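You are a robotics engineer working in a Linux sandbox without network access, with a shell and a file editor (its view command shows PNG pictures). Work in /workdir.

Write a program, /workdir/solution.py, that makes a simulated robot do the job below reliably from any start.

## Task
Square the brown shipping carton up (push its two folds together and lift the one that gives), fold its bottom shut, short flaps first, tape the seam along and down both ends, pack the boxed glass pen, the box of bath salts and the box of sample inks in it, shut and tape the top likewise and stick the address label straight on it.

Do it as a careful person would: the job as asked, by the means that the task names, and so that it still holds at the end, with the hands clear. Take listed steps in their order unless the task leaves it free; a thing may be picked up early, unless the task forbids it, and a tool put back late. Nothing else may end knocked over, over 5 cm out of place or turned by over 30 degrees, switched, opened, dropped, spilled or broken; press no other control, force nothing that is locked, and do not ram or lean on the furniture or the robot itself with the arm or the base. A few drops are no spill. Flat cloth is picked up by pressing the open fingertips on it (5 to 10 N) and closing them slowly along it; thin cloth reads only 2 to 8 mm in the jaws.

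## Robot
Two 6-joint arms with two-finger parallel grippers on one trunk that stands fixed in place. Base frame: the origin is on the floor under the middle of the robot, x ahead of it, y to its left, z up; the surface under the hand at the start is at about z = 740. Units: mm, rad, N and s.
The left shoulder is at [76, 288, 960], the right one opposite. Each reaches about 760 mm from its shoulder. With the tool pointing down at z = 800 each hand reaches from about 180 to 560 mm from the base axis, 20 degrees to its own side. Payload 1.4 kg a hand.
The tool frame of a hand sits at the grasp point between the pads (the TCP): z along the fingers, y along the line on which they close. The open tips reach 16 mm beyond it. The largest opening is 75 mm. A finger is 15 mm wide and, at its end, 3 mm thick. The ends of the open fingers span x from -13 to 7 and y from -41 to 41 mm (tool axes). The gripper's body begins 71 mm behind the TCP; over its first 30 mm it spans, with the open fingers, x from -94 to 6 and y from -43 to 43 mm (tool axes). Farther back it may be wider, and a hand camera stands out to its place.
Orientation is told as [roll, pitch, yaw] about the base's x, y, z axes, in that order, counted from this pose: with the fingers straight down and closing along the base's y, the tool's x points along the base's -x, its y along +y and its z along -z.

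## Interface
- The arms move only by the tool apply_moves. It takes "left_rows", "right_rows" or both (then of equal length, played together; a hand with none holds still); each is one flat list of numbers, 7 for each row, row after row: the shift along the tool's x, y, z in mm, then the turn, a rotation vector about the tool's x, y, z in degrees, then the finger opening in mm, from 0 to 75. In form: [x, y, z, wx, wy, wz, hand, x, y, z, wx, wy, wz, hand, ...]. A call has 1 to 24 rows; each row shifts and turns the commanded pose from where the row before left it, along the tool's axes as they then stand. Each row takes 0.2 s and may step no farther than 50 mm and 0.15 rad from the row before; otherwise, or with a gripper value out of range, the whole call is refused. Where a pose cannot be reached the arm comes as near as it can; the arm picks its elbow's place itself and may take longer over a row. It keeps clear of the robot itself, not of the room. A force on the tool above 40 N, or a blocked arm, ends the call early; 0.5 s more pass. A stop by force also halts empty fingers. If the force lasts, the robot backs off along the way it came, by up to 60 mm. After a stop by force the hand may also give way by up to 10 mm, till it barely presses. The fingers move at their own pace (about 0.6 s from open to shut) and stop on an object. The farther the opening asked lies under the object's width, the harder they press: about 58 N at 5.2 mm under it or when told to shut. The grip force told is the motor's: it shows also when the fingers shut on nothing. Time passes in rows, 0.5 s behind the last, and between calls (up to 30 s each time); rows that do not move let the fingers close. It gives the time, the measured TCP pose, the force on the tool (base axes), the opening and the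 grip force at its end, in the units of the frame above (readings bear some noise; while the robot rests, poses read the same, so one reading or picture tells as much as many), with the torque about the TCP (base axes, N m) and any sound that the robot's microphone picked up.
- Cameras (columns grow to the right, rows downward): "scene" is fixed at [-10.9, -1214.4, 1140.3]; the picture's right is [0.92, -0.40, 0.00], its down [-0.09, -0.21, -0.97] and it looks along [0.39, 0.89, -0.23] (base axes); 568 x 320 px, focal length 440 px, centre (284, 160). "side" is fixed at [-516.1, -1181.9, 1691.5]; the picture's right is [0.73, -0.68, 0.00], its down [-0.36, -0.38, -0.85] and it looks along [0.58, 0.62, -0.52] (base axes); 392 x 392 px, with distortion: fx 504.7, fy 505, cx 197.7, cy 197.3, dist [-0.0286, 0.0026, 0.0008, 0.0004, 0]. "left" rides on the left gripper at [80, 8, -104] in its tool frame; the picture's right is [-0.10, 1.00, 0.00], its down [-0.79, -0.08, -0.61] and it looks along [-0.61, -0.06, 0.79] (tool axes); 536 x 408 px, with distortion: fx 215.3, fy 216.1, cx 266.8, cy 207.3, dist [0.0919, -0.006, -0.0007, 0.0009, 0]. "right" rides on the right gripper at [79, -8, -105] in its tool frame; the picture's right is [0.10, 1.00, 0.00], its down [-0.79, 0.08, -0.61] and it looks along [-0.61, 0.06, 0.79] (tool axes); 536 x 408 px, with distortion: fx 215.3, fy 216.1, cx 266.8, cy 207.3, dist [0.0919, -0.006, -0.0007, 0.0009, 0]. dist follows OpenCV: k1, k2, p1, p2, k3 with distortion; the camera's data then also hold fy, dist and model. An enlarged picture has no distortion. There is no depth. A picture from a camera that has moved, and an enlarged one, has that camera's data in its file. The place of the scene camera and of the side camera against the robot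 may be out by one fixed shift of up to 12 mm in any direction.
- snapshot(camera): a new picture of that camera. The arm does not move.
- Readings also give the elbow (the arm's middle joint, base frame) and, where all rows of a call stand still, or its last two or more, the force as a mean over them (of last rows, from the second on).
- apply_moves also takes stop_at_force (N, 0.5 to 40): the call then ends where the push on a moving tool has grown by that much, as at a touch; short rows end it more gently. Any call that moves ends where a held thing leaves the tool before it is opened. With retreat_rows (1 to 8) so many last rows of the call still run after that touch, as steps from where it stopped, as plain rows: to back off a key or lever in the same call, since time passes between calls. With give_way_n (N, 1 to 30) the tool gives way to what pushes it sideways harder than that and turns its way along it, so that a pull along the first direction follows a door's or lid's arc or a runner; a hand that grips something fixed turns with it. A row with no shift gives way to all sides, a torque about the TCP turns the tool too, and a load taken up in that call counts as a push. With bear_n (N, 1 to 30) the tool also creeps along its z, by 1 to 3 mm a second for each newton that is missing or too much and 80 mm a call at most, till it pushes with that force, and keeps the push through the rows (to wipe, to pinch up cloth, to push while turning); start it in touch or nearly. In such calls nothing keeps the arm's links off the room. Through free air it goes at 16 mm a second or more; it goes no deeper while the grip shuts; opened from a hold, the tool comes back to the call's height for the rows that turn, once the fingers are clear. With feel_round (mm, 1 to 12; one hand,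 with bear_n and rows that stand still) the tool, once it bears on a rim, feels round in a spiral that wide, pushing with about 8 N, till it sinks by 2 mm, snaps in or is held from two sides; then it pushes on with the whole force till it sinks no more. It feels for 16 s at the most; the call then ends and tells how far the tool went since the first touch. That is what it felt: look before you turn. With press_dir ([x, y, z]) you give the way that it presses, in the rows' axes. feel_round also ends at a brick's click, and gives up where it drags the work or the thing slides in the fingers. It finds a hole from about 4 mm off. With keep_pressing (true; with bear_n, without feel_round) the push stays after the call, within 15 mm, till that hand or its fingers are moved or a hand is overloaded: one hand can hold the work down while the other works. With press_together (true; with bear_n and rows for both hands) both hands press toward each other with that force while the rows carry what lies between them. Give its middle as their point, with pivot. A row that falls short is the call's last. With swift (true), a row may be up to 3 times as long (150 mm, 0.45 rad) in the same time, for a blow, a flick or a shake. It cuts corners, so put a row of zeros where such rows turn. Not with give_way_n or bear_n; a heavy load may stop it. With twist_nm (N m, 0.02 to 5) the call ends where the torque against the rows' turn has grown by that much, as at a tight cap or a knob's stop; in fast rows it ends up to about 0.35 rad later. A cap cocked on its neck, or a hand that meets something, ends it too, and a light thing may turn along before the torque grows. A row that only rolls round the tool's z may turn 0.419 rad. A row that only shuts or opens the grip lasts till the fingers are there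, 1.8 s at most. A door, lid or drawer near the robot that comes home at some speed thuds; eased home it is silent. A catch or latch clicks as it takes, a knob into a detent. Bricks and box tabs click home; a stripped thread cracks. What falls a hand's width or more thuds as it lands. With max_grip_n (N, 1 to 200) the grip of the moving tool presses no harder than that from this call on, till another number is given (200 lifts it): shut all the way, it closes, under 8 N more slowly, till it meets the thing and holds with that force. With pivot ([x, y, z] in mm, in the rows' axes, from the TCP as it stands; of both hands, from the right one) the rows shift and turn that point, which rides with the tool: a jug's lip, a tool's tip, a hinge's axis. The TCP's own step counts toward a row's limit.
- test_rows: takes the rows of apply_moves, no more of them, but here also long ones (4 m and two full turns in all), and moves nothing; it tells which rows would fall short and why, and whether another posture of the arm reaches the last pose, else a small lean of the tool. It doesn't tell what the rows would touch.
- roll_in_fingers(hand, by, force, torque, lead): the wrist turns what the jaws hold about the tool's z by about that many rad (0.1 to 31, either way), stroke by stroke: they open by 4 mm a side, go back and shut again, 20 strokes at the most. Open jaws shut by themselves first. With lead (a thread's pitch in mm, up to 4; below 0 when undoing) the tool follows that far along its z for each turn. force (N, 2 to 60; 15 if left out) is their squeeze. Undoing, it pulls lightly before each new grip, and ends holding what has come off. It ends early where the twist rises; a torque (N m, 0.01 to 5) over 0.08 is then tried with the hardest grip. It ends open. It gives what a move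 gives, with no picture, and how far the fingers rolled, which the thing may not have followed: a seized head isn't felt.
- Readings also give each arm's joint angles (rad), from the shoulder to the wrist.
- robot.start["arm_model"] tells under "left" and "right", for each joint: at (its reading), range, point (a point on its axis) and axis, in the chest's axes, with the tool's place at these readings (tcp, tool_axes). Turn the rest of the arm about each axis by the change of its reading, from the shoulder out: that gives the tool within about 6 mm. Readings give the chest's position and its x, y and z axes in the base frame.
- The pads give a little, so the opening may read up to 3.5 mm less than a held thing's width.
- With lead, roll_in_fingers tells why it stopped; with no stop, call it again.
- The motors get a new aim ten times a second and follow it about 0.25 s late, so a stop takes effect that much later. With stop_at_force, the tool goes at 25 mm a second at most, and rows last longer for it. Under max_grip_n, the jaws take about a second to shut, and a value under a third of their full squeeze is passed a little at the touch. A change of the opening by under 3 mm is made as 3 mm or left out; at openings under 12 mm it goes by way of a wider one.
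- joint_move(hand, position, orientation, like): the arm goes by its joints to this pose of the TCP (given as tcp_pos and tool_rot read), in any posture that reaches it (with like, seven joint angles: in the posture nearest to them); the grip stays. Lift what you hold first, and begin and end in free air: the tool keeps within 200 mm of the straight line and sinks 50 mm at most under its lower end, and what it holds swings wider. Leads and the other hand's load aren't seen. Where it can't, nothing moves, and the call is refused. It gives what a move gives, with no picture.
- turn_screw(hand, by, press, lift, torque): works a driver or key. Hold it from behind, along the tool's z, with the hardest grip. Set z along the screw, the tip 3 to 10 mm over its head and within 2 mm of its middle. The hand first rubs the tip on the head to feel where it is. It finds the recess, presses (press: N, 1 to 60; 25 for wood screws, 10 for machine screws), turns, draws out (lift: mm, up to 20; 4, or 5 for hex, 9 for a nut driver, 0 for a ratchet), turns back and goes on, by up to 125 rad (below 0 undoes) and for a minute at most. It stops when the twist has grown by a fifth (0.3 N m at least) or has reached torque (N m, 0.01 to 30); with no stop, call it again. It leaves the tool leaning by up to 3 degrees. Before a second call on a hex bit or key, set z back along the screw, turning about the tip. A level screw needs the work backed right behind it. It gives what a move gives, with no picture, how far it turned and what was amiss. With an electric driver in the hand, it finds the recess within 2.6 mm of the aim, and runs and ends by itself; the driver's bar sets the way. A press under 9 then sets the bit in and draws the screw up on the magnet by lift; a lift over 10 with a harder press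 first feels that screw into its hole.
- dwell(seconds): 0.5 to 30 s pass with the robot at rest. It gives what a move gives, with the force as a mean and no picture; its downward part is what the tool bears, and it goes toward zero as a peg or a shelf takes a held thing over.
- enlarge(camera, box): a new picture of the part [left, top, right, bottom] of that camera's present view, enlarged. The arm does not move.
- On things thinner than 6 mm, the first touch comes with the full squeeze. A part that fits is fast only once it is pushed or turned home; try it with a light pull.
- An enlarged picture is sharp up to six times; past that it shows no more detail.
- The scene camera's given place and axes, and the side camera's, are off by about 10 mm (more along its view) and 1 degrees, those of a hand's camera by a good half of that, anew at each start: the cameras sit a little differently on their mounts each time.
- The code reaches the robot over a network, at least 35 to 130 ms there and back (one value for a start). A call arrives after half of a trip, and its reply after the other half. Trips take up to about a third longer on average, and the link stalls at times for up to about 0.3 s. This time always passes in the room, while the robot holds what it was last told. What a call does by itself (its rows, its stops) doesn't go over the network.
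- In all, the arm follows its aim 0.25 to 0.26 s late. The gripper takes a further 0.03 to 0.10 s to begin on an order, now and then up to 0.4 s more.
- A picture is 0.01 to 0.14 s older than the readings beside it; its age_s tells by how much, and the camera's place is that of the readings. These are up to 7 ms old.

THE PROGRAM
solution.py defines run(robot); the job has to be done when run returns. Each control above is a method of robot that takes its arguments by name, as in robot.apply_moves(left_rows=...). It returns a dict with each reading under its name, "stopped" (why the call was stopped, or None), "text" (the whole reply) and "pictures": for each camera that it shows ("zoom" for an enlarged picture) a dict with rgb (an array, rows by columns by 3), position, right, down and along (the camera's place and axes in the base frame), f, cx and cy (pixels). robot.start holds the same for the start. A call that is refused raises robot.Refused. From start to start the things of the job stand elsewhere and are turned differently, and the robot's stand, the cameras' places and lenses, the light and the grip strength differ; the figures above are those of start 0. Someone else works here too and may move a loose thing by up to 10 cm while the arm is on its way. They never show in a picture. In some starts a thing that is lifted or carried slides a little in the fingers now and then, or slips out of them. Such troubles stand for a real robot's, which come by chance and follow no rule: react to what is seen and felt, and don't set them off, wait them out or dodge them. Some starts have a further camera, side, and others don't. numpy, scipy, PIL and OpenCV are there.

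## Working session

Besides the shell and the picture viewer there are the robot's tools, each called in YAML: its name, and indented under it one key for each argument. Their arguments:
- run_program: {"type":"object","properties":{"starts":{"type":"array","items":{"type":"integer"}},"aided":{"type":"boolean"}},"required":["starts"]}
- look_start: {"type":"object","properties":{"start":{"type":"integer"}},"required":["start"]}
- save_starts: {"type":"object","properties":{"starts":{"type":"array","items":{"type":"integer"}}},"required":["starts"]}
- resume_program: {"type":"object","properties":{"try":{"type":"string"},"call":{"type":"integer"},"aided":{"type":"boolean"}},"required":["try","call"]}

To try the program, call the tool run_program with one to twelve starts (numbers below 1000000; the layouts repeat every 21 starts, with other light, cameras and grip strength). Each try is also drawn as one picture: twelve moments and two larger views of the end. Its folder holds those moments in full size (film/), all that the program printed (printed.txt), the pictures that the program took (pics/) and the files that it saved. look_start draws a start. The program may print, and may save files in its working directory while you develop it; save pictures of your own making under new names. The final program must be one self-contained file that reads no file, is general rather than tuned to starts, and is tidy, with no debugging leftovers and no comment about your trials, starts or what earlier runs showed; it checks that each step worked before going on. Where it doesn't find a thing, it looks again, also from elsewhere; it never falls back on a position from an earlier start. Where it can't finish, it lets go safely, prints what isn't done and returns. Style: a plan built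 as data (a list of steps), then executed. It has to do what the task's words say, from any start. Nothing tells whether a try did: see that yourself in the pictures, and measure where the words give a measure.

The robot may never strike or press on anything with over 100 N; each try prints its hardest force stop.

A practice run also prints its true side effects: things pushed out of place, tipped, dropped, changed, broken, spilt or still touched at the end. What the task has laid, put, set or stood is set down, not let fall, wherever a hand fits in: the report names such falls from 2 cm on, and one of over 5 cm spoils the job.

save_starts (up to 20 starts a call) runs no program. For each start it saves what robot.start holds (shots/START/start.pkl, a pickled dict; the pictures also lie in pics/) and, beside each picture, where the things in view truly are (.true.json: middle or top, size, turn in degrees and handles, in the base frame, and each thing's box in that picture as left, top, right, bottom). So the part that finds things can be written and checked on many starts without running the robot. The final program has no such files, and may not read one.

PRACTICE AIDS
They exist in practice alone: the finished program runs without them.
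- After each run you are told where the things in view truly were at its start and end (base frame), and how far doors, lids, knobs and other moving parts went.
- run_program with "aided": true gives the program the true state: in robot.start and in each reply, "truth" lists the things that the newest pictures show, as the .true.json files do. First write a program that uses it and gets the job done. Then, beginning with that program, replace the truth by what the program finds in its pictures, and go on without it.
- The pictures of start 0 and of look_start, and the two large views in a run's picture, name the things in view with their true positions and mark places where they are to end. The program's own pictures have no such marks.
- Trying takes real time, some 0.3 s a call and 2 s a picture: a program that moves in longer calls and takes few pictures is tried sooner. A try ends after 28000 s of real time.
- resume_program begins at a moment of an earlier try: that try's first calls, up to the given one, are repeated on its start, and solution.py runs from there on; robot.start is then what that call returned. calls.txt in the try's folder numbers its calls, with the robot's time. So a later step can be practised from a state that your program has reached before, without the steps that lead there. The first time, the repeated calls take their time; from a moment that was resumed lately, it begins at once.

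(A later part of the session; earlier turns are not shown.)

```bash
cd /workdir && ls && wc -l src/*.py && cat build.sh && cat /tmp/sv.py && cat src/sight.py
```

```text
build.sh
dev
exp
pics
runs
shots
solution.py
src
src_old_055
start0
tools
   212 src/arm.py
   148 src/calib.py
   113 src/cam.py
    69 src/carton.py
   147 src/fit.py
   242 src/handling.py
   228 src/kin.py
    83 src/label.py
    53 src/packing.py
   339 src/rig.py
    72 src/sight.py
   129 src/taping.py
   163 src/things.py
  1998 total
#!/bin/bash
# build.sh [extra files...]: sources + harness + extras -> solution.py ; no extras = final program
cd /workdir
python3 - "$@" <<'P'
import sys
parts=[open('src/'+f).read().strip('\n') for f in open('src/ORDER').read().split()]
if len(sys.argv)>1: parts+=[open(f).read().strip('\n') for f in ['dev/harness.py']+sys.argv[1:]]
s='\n\n\n'.join(parts)+'\n'
compile(s,'solution.py','exec'); open('solution.py','w').write(s)
P
exec(open('/workdir/tools/data.py').read())
np.set_printoptions(precision=0); tiles=[]
for d in sorted(sum((glob.glob('/workdir/runs/'+a+'*') for a in sys.argv[1:]),[])):
    job=survey(d); ps=job.pics; t0=time.time(); Gi=inv(job.G)
    Tb=find_table(ps); B=find_board(ps,Tb); t=Gi@Tb; b=Gi@B if B is not None else np.eye(4)
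    out=[f"{d.split('start')[1]} G{heading(job.G[:,0]):.1f} table{t[:2,3]}{heading(t[:,0]):.1f} board{b[:2,3]}{heading(b[:,0]):.0f}"]; boxes=[Box(Tb,[0,0,-1],[700,1300,0])]
    for k,th in all_things().items():
        f=spot(th,ps) if th.name!='label' else spot(th,ps,near=[620,60],reach=220)
        tr=job.truth.get(k)
        if f is None or tr is None: out.append(k[:3]+(' NONE' if f is None else ' ?')); continue
        boxes+=th.marks(f); f=Gi@f; out.append(f"{f[:2,3]-tr['centre'][:2]}{wrap(heading(f[:,0])-tr['yaw']-90*(th.name=='label'),360 if 'gun' in k else 180):.1f}")
    print(*out,round(time.time()-t0,1)); tiles+=[over(ps[k],boxes,s=.5) for k in (15,16)]
sheet(tiles,8,'/workdir/pics/m.png')
# ----------------------------------------------------------------------------------------------------------------------
# Finding things in pictures
# ----------------------------------------------------------------------------------------------------------------------

TABLE_SIZE = np.array([700.0, 1300])


def line_contrast(pictures, frames, length):
    """For each frame, how clearly a straight edge runs along its y on the table."""
    points = frames[:, None] @ np.array([[side, y, 0, 1] for side in (-6, 6) for y in np.linspace(0, length, 60)])[..., None]
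    points, total = points[..., :3, 0].reshape(len(frames), 2, -1, 3), np.zeros(len(frames))
    for picture in pictures:
        pixels, shown = picture.pixels(points), picture.shows(points).all(axis=1)
        for channel in np.moveaxis(np.log(cv2.blur(picture.colour, (3, 3))), -1, 0):
            steps = np.clip(np.diff(sample(channel, pixels), axis=1)[:, 0], -0.1, 0.1)
            total += np.abs((steps * shown).sum(axis=1))
    return total


def find_table(pictures):
    """The frame at the table's near right corner."""
    fronts = np.array([flat(x, 0, yaw) @ pose(-900 * Y) for x in np.arange(120, 470, 5) for yaw in np.arange(-4, 4.1, 0.8)])
    front = fronts[line_contrast(pictures, fronts, 1200).argmax()]
    corners = np.array([front @ pose(Y * y) for y in np.arange(-160, 161, 5)])
    sides = sum(line_contrast(pictures, corners @ flat(0, y, -90, 0), 600) for y in (0, TABLE_SIZE[1]))
    return corners[sides.argmax()]


def board_face(frame):
    return [Box(frame @ pose(r=rot(Y, 28)), [0, -210, 0], [3, 210, 300])]


def find_board(pictures, table):
    """The frame in the middle of the foot of the board with the instructions, or None."""
    frames = [nudged(table, [450, TABLE_SIZE[1] / 2, yaw]) for yaw in (-6, 0, 6)]
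    frame = sweep(pictures[::2], "white", board_face, frames, 180, 15)
    fit = fit_outline(pictures, "white", lambda x: board_face(nudged(frame, x)), [15, 15, 5], searches=(12, 6, 3))
    return nudged(frame, fit.x) if fit.share > 0.5 and fit.count > 100 else None


def refined(thing, pictures, frame, others=()):
    """Where a thing lies that is expected within a few mm of a frame, or None."""
    fit = fit_outline(pictures, thing.colour, lambda x: thing.marks(nudged(frame, x)), [15, 15, 10], [*others, *thing.shades(frame)])
    return nudged(frame, fit.x) if fit.share > 0.72 and fit.count > 20 and fit.spread.max() < 2.5 else None


def best_views(pictures, points, count=2):
    """The pictures that show most of these points from nearest."""
    def worth(picture):
        return picture.shows(points).mean() ** 2 / np.linalg.norm(points.mean(axis=0) - picture.frame[:3, 3])
    return [picture for picture in sorted(pictures, key=worth, reverse=True)[:count] if worth(picture) > 0]


def spot(thing, pictures, others=(), near=None, reach=None):
    """Searches pictures for a thing on the table, by its colour or about a place. Gives its frame, or None."""
    if near is None:
        near, most = None, 60
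        for picture in pictures:
            v, u = np.nonzero((picture.like(thing.colour) > 0.6) & ~picture.hidden)
            points = picture.on_plane(np.column_stack([u, v]), TABLE + thing.size[2] * 0.7) if len(u) > most else np.zeros((0, 3))
            points = points[(np.abs(points[:, :2] - [520, -250]) < [400, 750]).all(axis=1)]
            if len(points) > most:
                near, most = np.median(points, axis=0), len(points)
        if near is None:
            return None
    reach = reach or 0.35 * thing.size[0]
    around = thing.lying(*near[:2], 0)[:3, 3] + SIGNS * [reach, reach, 0]
    frames = [thing.lying(*near[:2], yaw) for yaw in thing.yaws]
    frame = sweep(best_views(pictures, around, 3), thing.colour, thing.marks, frames, reach, 10)
    pictures = best_views(pictures, np.vstack([box.corners() for box in thing.marks(frame)[-2:]]))
    frame = sweep(pictures, thing.colour, thing.marks, [nudged(frame, [0, 0, yaw]) for yaw in (-10, -5, 0, 5, 10)], 12, 4)
    return refined(thing, pictures, frame, others) if pictures else None
```

```bash
cd /workdir && cat src/kin.py src/cam.py src/fit.py
```

```text
import re
from collections import namedtuple
from functools import cached_property, partial

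import cv2
import numpy as np
from scipy.ndimage import gaussian_filter1d, map_coordinates
from scipy.spatial.transform import Rotation

# ----------------------------------------------------------------------------------------------------------------------
# Geometry
# ----------------------------------------------------------------------------------------------------------------------

TABLE = 740.0
DOWN = np.diag([-1.0, 1.0, -1.0])
X, Y, Z = np.eye(3)
SIGNS = np.mgrid[-1:2:2, -1:2:2, -1:2:2].reshape(3, -1).T


class Trouble(Exception):
    """A step cannot be done, or did not work."""


def unit(v):
    v = np.asarray(v, float)
    return v / np.linalg.norm(v, axis=-1, keepdims=True)


def skew(w):
    return np.array([[0, -w[2], w[1]], [w[2], 0, -w[0]], [-w[1], w[0], 0]])


def expm(w):
    angle = np.sqrt(w @ w)
    if angle < 1e-12:
        return np.eye(3)
    k = skew(w / angle)
    return np.eye(3) + np.sin(angle) * k + (1 - np.cos(angle)) * (k @ k)


def logm(r):
    w = np.array([r[2, 1] - r[1, 2], r[0, 2] - r[2, 0], r[1, 0] - r[0, 1]]) / 2
    sine, cosine = np.sqrt(w @ w), (r[0, 0] + r[1, 1] + r[2, 2] - 1) / 2
    if cosine < -0.99:
        return Rotation.from_matrix(r).as_rotvec()
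    return w * (np.arctan2(sine, cosine) / sine if sine > 1e-9 else 1.0)


def rot(axis, degrees):
    return expm(unit(axis) * np.radians(degrees))


def spun(axis, angles):
    """Rotations about one axis by many angles in rad."""
    k, angles = skew(axis), np.asarray(angles)[..., None, None]
    return np.eye(3) + np.sin(angles) * k + (1 - np.cos(angles)) * (k @ k)


def angle_about(axis, a, b):
    """The angle in rad that turns a toward b about an axis."""
    return np.arctan2(np.cross(a, b) @ axis, (a * b).sum(axis=-1) - (a @ axis) * (b @ axis))


def pose(p=(0, 0, 0), r=np.eye(3)):
    t = np.eye(4)
    t[:3, :3], t[:3, 3] = r, p
    return t


def poses_of(places, turns):
    """Many poses at once."""
    t = np.zeros(np.broadcast_shapes(np.shape(places)[:-1], np.shape(turns)[:-2]) + (4, 4))
    t[..., :3, :3], t[..., :3, 3], t[..., 3, 3] = turns, places, 1
    return t


def inv(t):
    return pose(-t[:3, :3].T @ t[:3, 3], t[:3, :3].T)


def apply(t, points):
    return np.asarray(points, float) @ t[:3, :3].T + t[:3, 3]


def axes(z, x):
    """The rotation whose z axis is z and whose x axis is as near to x as it can be."""
    z = unit(z)
    x = unit(np.asarray(x, float) - z * np.dot(x, z))
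    return np.column_stack([x, np.cross(z, x), z])


def twist(v):
    """The pose for three shifts in mm and a rotation vector in degrees."""
    return pose(v[:3], expm(np.radians(v[3:6])))


def turn(point, axis, degrees):
    """The motion about an axis through a point."""
    r = rot(axis, degrees)
    return pose(np.asarray(point, float) - r @ point, r)


def shifted(t, by):
    return pose(t[:3, 3] + by, t[:3, :3])


def flat(x, y, yaw, z=TABLE):
    return pose([x, y, z], rot(Z, yaw))


def nudged(frame, x):
    """A frame shifted along its x and y, and turned about its z by so many degrees."""
    return frame @ flat(*x[:3], 0)


def heading(v):
    return np.degrees(np.arctan2(v[1], v[0]))


def wrap(degrees, period=360):
    return (degrees + period / 2) % period - period / 2


def blend(a, b, s):
    return pose(a[:3, 3] + s * (b[:3, 3] - a[:3, 3]), a[:3, :3] @ expm(s * logm(a[:3, :3].T @ b[:3, :3])))


def gap(a, b):
    """Distance in mm and angle in degrees between two poses."""
    return np.linalg.norm(a[:3, 3] - b[:3, 3]), np.degrees(np.linalg.norm(logm(a[:3, :3].T @ b[:3, :3])))


def line(poses, step=25.0, degrees=6.0):
    """Poses in small steps along the straight lines through the given ones, without the first."""
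    result = []
    for a, b in zip(poses, poses[1:]):
        distance, angle = gap(a, b)
        n = int(max(1, np.ceil(distance / step), np.ceil(angle / degrees)))
        result += [blend(a, b, (k + 1) / n) for k in range(n)]
    return result


class Box:
    """A box about the origin of a frame."""

    def __init__(self, frame, low, high):
        low, high = np.array(low, float), np.array(high, float)
        self.frame, self.half = frame @ pose((low + high) / 2), (high - low) / 2

    def distance(self, points):
        d = np.abs((points - self.frame[:3, 3]) @ self.frame[:3, :3]) - self.half
        return np.sqrt((np.maximum(d, 0) ** 2).sum(axis=-1)) + np.minimum(d.max(axis=-1), 0)

    def corners(self):
        return apply(self.frame, SIGNS * self.half)

    def entry(self, eye, rays):
        """After how many of their lengths rays from an eye enter the box; infinity where they miss it."""
        start, ways = (eye - self.frame[:3, 3]) @ self.frame[:3, :3], rays @ self.frame[:3, :3] + 1e-9
        a, b = (-self.half - start) / ways, (self.half - start) / ways
        near, far = np.minimum(a, b).max(axis=-1), np.maximum(a, b).min(axis=-1)
        return np.where((near < far) & (far > 0), near, np.inf)

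    def balls(self, radius):
        """Balls that fill the box, as rows of x, y, z and radius."""
        radius = min(radius, max(self.half.min(), 8.0))
        spans = [np.linspace(-1, 1, int(np.ceil(h / radius))) * (h - radius) if h > radius else [0.0] for h in self.half]
        centres = np.stack(np.meshgrid(*spans), axis=-1).reshape(-1, 3)
        return np.column_stack([apply(self.frame, centres), np.full(len(centres), radius * 1.15)])


def moved(t, balls):
    return np.column_stack([apply(t, balls[:, :3]), balls[:, 3]])


class Chain:
    """The kinematics of a six-joint arm, in the base frame."""

    def __init__(self, q0, points, spins, tool, low, high):
        self.q0, self.points, self.spins, self.tool, self.low, self.high = q0, points, spins, tool, low, high
        self.k1 = np.array([skew(a) for a in spins])
        self.k2 = self.k1 @ self.k1

    def motions(self, qs):
        """For rows of joint angles, how each link has moved from the model's posture."""
        d = (np.atleast_2d(qs) - self.q0)[..., None, None]
        r = np.eye(3) + np.sin(d) * self.k1 + (1 - np.cos(d)) * self.k2
        t = np.zeros(r.shape[:2] + (4, 4))
        t[..., :3, :3], t[..., 3, 3] = r, 1
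        t[..., :3, 3] = self.points - (r @ self.points[..., None])[..., 0]
        for j in range(1, 6):
            t[:, j] = t[:, j - 1] @ t[:, j]
        return t

    def forward(self, q):
        return self.motions(q)[0, 5] @ self.tool

    def jacobians(self, qs):
        links = self.motions(qs)
        tools = links[:, 5] @ self.tool
        x, y, z = np.moveaxis((links[..., :3, :3] @ self.spins[..., None])[..., 0], -1, 0)
        reach = tools[:, None, :3, 3] - (links[..., :3, :3] @ self.points[..., None])[..., 0] - links[..., :3, 3]
        u, v, w = np.moveaxis(reach, -1, 0)
        return tools, np.stack([y * w - z * v, z * u - x * w, x * v - y * u, x, y, z], axis=1)

    def inverse(self, goals):
        """The joint angles for many poses, and how far they keep from their limits (below 0: out of reach)."""
        p, s = self.points, self.spins
        motion = np.reshape(goals, (-1, 4, 4)) @ inv(self.tool)
        wrist = p[5] + s[5] * np.dot(p[4] - p[5], s[5])
        place = motion[:, :3, :3] @ wrist + motion[:, :3, 3] - p[0]
        swing = angle_about(s[0], wrist - p[0], place)
        back = spun(s[0], -swing)
        place, spin = (back @ place[..., None])[..., 0] + p[0], back @ motion[:, :3, :3]
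        way, hand = spin @ s[5], np.sign(np.cross(s[4], s[5]) @ s[1])
        bend = np.arcsin(np.clip(hand * way @ s[1], -1, 1)) - np.arcsin(hand * s[5] @ s[1])
        pitch = angle_about(s[1], s[5], way)
        roll = angle_about(s[5], s[4], spun(s[4], -bend) @ spun(s[1], -pitch) @ spin @ s[4])
        span = place - spun(s[1], pitch) @ (wrist - p[3]) - p[1]
        upper, lower = p[2] - p[1], p[3] - p[2]
        cosine = ((span ** 2).sum(axis=1) - upper @ upper - lower @ lower) / 2 / np.sqrt((upper @ upper) * (lower @ lower))
        crook = angle_about(s[1], upper, lower)
        elbow = np.sign(crook) * np.arccos(np.clip(cosine, -1, 1)) - crook
        lift = angle_about(s[1], upper + spun(s[1], elbow) @ lower, span)
        qs = self.q0 + np.column_stack([swing, lift, elbow * np.sign(s[2] @ s[1]),
                                        (pitch - lift - elbow) * np.sign(s[3] @ s[1]), bend, roll])
        qs = wrap(qs, 2 * np.pi)
        return qs, np.minimum(qs - self.low, self.high - qs).min(axis=1)
# ----------------------------------------------------------------------------------------------------------------------
# Pictures, and fitting models to them
# ----------------------------------------------------------------------------------------------------------------------

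HUES = {"card": (54, 20, 0.32), "red": (2, 26, 0.6), "purple": (-62, 25, 0.55), "yellow": (79, 11, 0.8),
        "teal": (-176, 25, 0.6)}                                  # the tint's angle, its leeway and its strength


class Picture:
    """One picture with its lens. Points are given in the camera's frame: x right, y down, z ahead."""

    def __init__(self, data):
        self.rgb = np.asarray(data["rgb"], np.float32)
        self.height, self.width = self.rgb.shape[:2]
        self.focal = np.array([data["f"], data.get("fy", data["f"])])
        self.centre = np.array([data["cx"], data["cy"]]) - 0.5
        self.dist = np.array(data.get("dist", np.zeros(5)), float)
        self.read = pose(data["position"], axes(data["along"], data["right"]))
        self.frame, self.hidden, self.likes = self.read, np.zeros(self.rgb.shape[:2], bool), {}

    def project(self, points):
        points = np.atleast_2d(points)
        xy = points[:, :2] / np.maximum(points[:, 2:], 1.0)
        xy *= np.minimum(1, 2.2 / np.maximum(np.linalg.norm(xy, axis=1, keepdims=True), 1e-9))
        x, y = xy.T
        k1, k2, p1, p2, k3 = self.dist
        r2 = x * x + y * y
        radial = 1 + r2 * (k1 + r2 * (k2 + r2 * k3))
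        bent = np.column_stack([x * radial + 2 * p1 * x * y + p2 * (r2 + 2 * x * x),
                                y * radial + p1 * (r2 + 2 * y * y) + 2 * p2 * x * y])
        return bent * self.focal + self.centre

    def rays(self, pixels):
        matrix = np.array([[self.focal[0], 0, self.centre[0]], [0, self.focal[1], self.centre[1]], [0, 0, 1]])
        stop = (cv2.TERM_CRITERIA_COUNT, 20, 0)
        xy = cv2.undistortPointsIter(np.asarray(pixels, float).reshape(-1, 1, 2), matrix, self.dist, None, None, stop)
        return np.column_stack([xy.reshape(-1, 2), np.ones(len(xy))])

    def inside(self, pixels, border=2):
        return ((pixels >= border) & (pixels <= [self.width - 1 - border, self.height - 1 - border])).all(axis=-1)

    def pixels(self, points):
        """Where points of the base frame appear."""
        points = np.asarray(points, float)
        return self.project(apply(inv(self.frame), points.reshape(-1, 3))).reshape(points.shape[:-1] + (2,))

    def on_plane(self, pixels, height):
        """The points of a level plane that these pixels show."""
        rays = self.rays(pixels) @ self.frame[:3, :3].T
        return self.frame[:3, 3] + rays * ((height - self.frame[2, 3]) / np.minimum(rays[:, 2], -1e-3))[:, None]

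    def cover(self, own, balls):
        """Notes which pixels are hidden: by the camera's own hand, or by these balls."""
        v, u = np.mgrid[2:self.height + 2:4, 2:self.width + 2:4]
        rays, centres = unit(self.rays(np.column_stack([u.ravel(), v.ravel()]))), apply(inv(self.frame), balls[:, :3])
        behind = ((centres ** 2).sum(axis=1) - np.maximum(rays @ centres.T, 0) ** 2 < (balls[:, 3] + 5) ** 2).any(axis=1)
        self.hidden = own | np.kron(behind.reshape(u.shape), np.ones((4, 4), bool))[:self.height, :self.width]

    def clear(self, pixels):
        """Which pixels lie in the picture and are not hidden."""
        u, v = np.moveaxis(np.clip(pixels.round().astype(int), 0, [self.width - 1, self.height - 1]), -1, 0)
        return self.inside(pixels) & ~self.hidden[v, u]

    def shows(self, points):
        """Which points of the base frame are in view."""
        return self.clear(self.pixels(points)) & ((points - self.frame[:3, 3]) @ self.frame[:3, 2] > 15)

    def find_grey(self):
        """The colour of the bare table, or None where too little of it is in view."""
        v, u = np.mgrid[2:self.height:5, 2:self.width:5].reshape(2, -1)
        x, y, _ = self.on_plane(np.column_stack([u, v]), TABLE).T
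        colours = np.log(cv2.blur(self.rgb, (5, 5))[v, u] + 4)
        tints = -np.diff(colours, axis=1)
        bare = (x > 250) & (x < 750) & (np.abs(y + 150) < 650) & ~self.hidden[v, u] & (colours.mean(axis=1) > 4.2)
        bare &= (np.abs(tints[:, 0] - 0.02) < 0.13) & (np.abs(tints[:, 1] - 0.08) < 0.17)
        return np.exp(np.median(colours[bare], axis=0)) if bare.sum() > 400 else None

    @cached_property
    def colour(self):
        """The picture in units of the table's colour."""
        return ((self.rgb + 4) / self.grey).astype(np.float32)

    @cached_property
    def tint(self):
        """The logarithms of red over green and of green over blue."""
        return -np.diff(np.log(cv2.GaussianBlur(self.colour, (0, 0), 0.8)), axis=2)

    @cached_property
    def warmth(self):
        return self.colour[..., 0] - self.colour[..., 2]

    @cached_property
    def brightness(self):
        """The logarithm of the brightness, 0 for the table."""
        return np.log(self.colour.mean(axis=2))

    def like(self, colour):
        """How much each pixel has this colour, from 0 to 1."""
        if colour not in self.likes:
            if colour == "white":
                like = np.clip(self.brightness + 0.5, 0, 1.2)
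            elif colour == "grey":
                like = np.clip(1.2 - np.linalg.norm(self.tint, axis=2) / 0.25, 0, 1) * np.clip(2 + 2.5 * self.brightness, 0, 1)
            else:
                hue, leeway, full = HUES[colour]
                strength, aside = np.moveaxis(self.tint @ rot(Z, hue)[:2, :2], -1, 0)
                like = np.clip(strength / full, 0, 1) * np.clip(3 - 2.5 * np.degrees(np.arctan2(np.abs(aside), strength)) / leeway, 0, 1)
            self.likes[colour] = like.astype(np.float32)
        return self.likes[colour]


def sample(image, pixels):
    return map_coordinates(image, [pixels[..., 1], pixels[..., 0]], order=1, mode="nearest")
def solve(residuals, x, sigma, centre=None, scale=1.0, rounds=6):
    """Robust least squares with a Gaussian prior. Gives the solution and its covariance."""
    x, sigma = np.array(x, float), np.asarray(sigma, float)
    centre = np.zeros(len(x)) if centre is None else np.asarray(centre, float)
    steps = np.diag(np.minimum(sigma, 1.0) * 1e-3)
    for _ in range(rounds):
        r = residuals(x)
        jac = np.column_stack([(residuals(x + s) - r) / s.max() for s in steps])
        step = np.zeros(len(x))
        for _ in range(5):
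            weight = 1 / (1 + ((r + jac @ step) / scale) ** 2) / scale ** 2 / 4
            normal = jac.T @ (jac * weight[:, None]) + np.diag(sigma ** -2.0)
            step = -np.linalg.solve(normal, jac.T @ (weight * r) + (x - centre) / sigma ** 2)
        x += step
        if np.abs(step).max() < 0.02:
            break
    return x, np.linalg.inv(normal)


def along(segments, spacing):
    """Evenly spread places on line segments, as segment numbers and fractions."""
    counts = np.maximum(2, np.linalg.norm(segments[:, 1] - segments[:, 0], axis=1) / spacing).astype(int)
    return np.repeat(np.arange(len(segments)), counts), np.concatenate([(np.arange(n) + 0.5) / n for n in counts])


class Edges:
    """Where the edges of a model are found in a picture.

    Segments are given in the camera's frame. With sign 1 the feature is higher on the right of a segment
    as the picture shows it, with -1 on its left, with 0 on either side."""

    def __init__(self, picture, feature, segments, search, least, sign=1, spacing=5.0, hidden=None):
        self.picture = picture
        index, part = along(segments, spacing)
        a, b = segments[index, 0], segments[index, 1]
        points = a + part[:, None] * (b - a)
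        pixels = picture.project(points)
        tangent = picture.project(points + 0.01 * (b - a)) - pixels
        tangent /= np.linalg.norm(tangent, axis=1, keepdims=True) + 1e-9
        normal = tangent[:, ::-1] * [-1, 1]
        seen = picture.inside(pixels, 4) & (points[:, 2] > 15) & picture.clear(pixels)
        if hidden is not None:
            seen &= ~hidden(points, index)
        offsets = np.arange(-search - 1.5, search + 1.6, 0.5)
        line = pixels[:, None] + offsets[None, :, None] * normal[:, None]
        profile = sum(sample(feature, line + k * tangent[:, None]) for k in (-1.2, 0, 1.2)) / 3
        slope = gaussian_filter1d(profile, 1.4, axis=1, order=1) * 2
        sign = np.broadcast_to(sign, len(segments))[index, None]
        slope = np.where(sign == 0, np.abs(slope), slope * sign)
        slope[~picture.clear(line)] = 0
        peak = (slope[:, 3:-3] >= slope[:, 2:-4]) & (slope[:, 3:-3] >= slope[:, 4:-2])
        score = np.minimum(slope[:, 3:-3], 4 * least) + 0.05 * slope[:, 3:-3]
        j = np.argmax(peak * score * (1 - 0.4 * np.abs(offsets[3:-3]) / search), axis=1) + 3
        k = np.arange(len(j))
        before, here, after = slope[k, j - 1], slope[k, j], slope[k, j + 1]
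        shift = offsets[j] + 0.25 * np.clip((before - after) / np.minimum(before - 2 * here + after, -1e-6), -1, 1)
        found = seen & (here > least) & peak[k, j - 3]
        self.expected = np.bincount(index[seen], minlength=len(segments))
        self.index, self.part, self.normal = index[found], part[found], normal[found]
        self.pixels = (pixels + shift[:, None] * normal)[found]

    def residuals(self, segments):
        a, b = segments[self.index, 0], segments[self.index, 1]
        pixels = self.picture.project(a + self.part[:, None] * (b - a)) if len(a) else self.pixels
        return ((pixels - self.pixels) * self.normal).sum(axis=1)

    def support(self, segments, within=1.0):
        """For each segment, how many of its places lie on an edge."""
        return np.bincount(self.index[np.abs(self.residuals(segments)) < within], minlength=len(self.expected))


def chain_of(points):
    points = np.asarray(points, float)
    return np.stack([points[:-1], points[1:]], axis=1)


BOX_EDGES = np.array([[corner, corner | bit] for bit in (4, 2, 1) for corner in range(8) if not corner & bit])
Fit = namedtuple("Fit", "x share count spread")


class Outline:
    """The outer outline of a group of boxes as a picture shows it, with the boxes on its right.

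    Parts of it that lie behind the other boxes, or within so many pixels of another part, are left out."""

    def __init__(self, picture, boxes, others=(), apart=2.0):
        self.picture, self.boxes, self.others, self.apart = picture, boxes, others, apart
        self.eye, shared = picture.frame[:3, 3], np.equal(*SIGNS[BOX_EDGES.T])
        picks = []
        for k, box in enumerate(boxes):
            facing = SIGNS[BOX_EDGES[:, 0]] * apply(inv(box.frame), self.eye) > box.half
            rim = BOX_EDGES[(facing & shared).sum(axis=1) == 1]
            a, b = (box.corners() - self.eye)[rim.T]
            picks.append(8 * k + np.where((np.cross(a, b) @ (box.frame[:3, 3] - self.eye) > 0)[:, None], rim, rim[:, ::-1]))
        self.picks = np.vstack(picks)
        self.segments = self.moved(np.vstack([box.corners() for box in boxes]))
        self.outward = unit(np.cross(self.segments[:, 1], self.segments[:, 0]))

    def moved(self, corners):
        """Its segments in the camera's frame, for other places of the boxes' corners."""
        return apply(inv(self.picture.frame), corners[self.picks])

    def hidden(self, points, index):
        pixel = self.outward[index] * np.linalg.norm(points, axis=1, keepdims=True) / self.picture.focal[0]
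        rays = (points + np.multiply.outer([0.5, self.apart], pixel)) @ self.picture.frame[:3, :3].T
        return np.any([np.isfinite(box.entry(self.eye, rays)) for box in self.boxes]
                      + [box.entry(self.eye, rays) < 1 for box in self.others], axis=(0, 1))

    def flanks(self, offset, spacing):
        """Points of the base frame so many mm inside and outside of the outline."""
        index, part = along(self.segments, spacing)
        points = self.segments[index, 0] + part[:, None] * (self.segments[index, 1] - self.segments[index, 0])
        keep = ~self.hidden(points, index)
        return apply(self.picture.frame, points[keep] + np.multiply.outer([-offset, offset], self.outward[index[keep]]))


def sweep(pictures, colour, shape, frames, reach, step, plane=(X, Y)):
    """The frame at which a shape's outline fits a colour best, among these and their shifts in a plane."""
    grid = np.arange(-reach, reach + 0.1, step)
    shifts = np.stack(np.meshgrid(grid, grid), axis=-1).reshape(-1, 2) @ np.array(plane)
    scores = np.zeros((len(frames), len(shifts)))
    for picture in pictures:
        like = cv2.GaussianBlur(picture.like(colour), (0, 0), 1.5)
        for k, frame in enumerate(frames):
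            boxes = shape(frame)
            spacing = np.clip(max(box.half.max() for box in boxes) / 5, 8, 30)
            points = Outline(picture, boxes).flanks(0.7 * step, spacing)[:, None] + shifts[:, None]
            pixels = picture.pixels(points)
            u, v = np.moveaxis(np.clip(pixels.round().astype(int), 0, [picture.width - 1, picture.height - 1]), -1, 0)
            scores[k] += (np.subtract(*like[v, u]) * picture.clear(pixels).all(axis=0)).sum(axis=1)
    k, shift = np.unravel_index(scores.argmax(), scores.shape)
    return shifted(frames[k], shifts[shift])


def fit_outline(pictures, colour, shape, spread, others=(), searches=(9, 5, 3)):
    """Lays the outline of shape(x) on the edges of a colour. x is expected near 0, within its spread."""
    x = np.zeros(len(spread))
    for search in searches:
        outlines = [Outline(picture, shape(x), others, search) for picture in pictures]
        found = [Edges(o.picture, o.picture.like(colour), o.segments, search, 0.06, hidden=o.hidden) for o in outlines]

        def residuals(x):
            corners = np.vstack([box.corners() for box in shape(x)])
            return np.concatenate([edges.residuals(outline.moved(corners)) for outline, edges in zip(outlines, found)])
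        x, covariance = solve(residuals, x, spread, scale=search / 3, rounds=3)
    count = (np.abs(residuals(x)) < 2.5).sum()
    return Fit(x, count / max(sum(edges.expected.sum() for edges in found), 1), count, np.sqrt(np.diag(covariance)))
```

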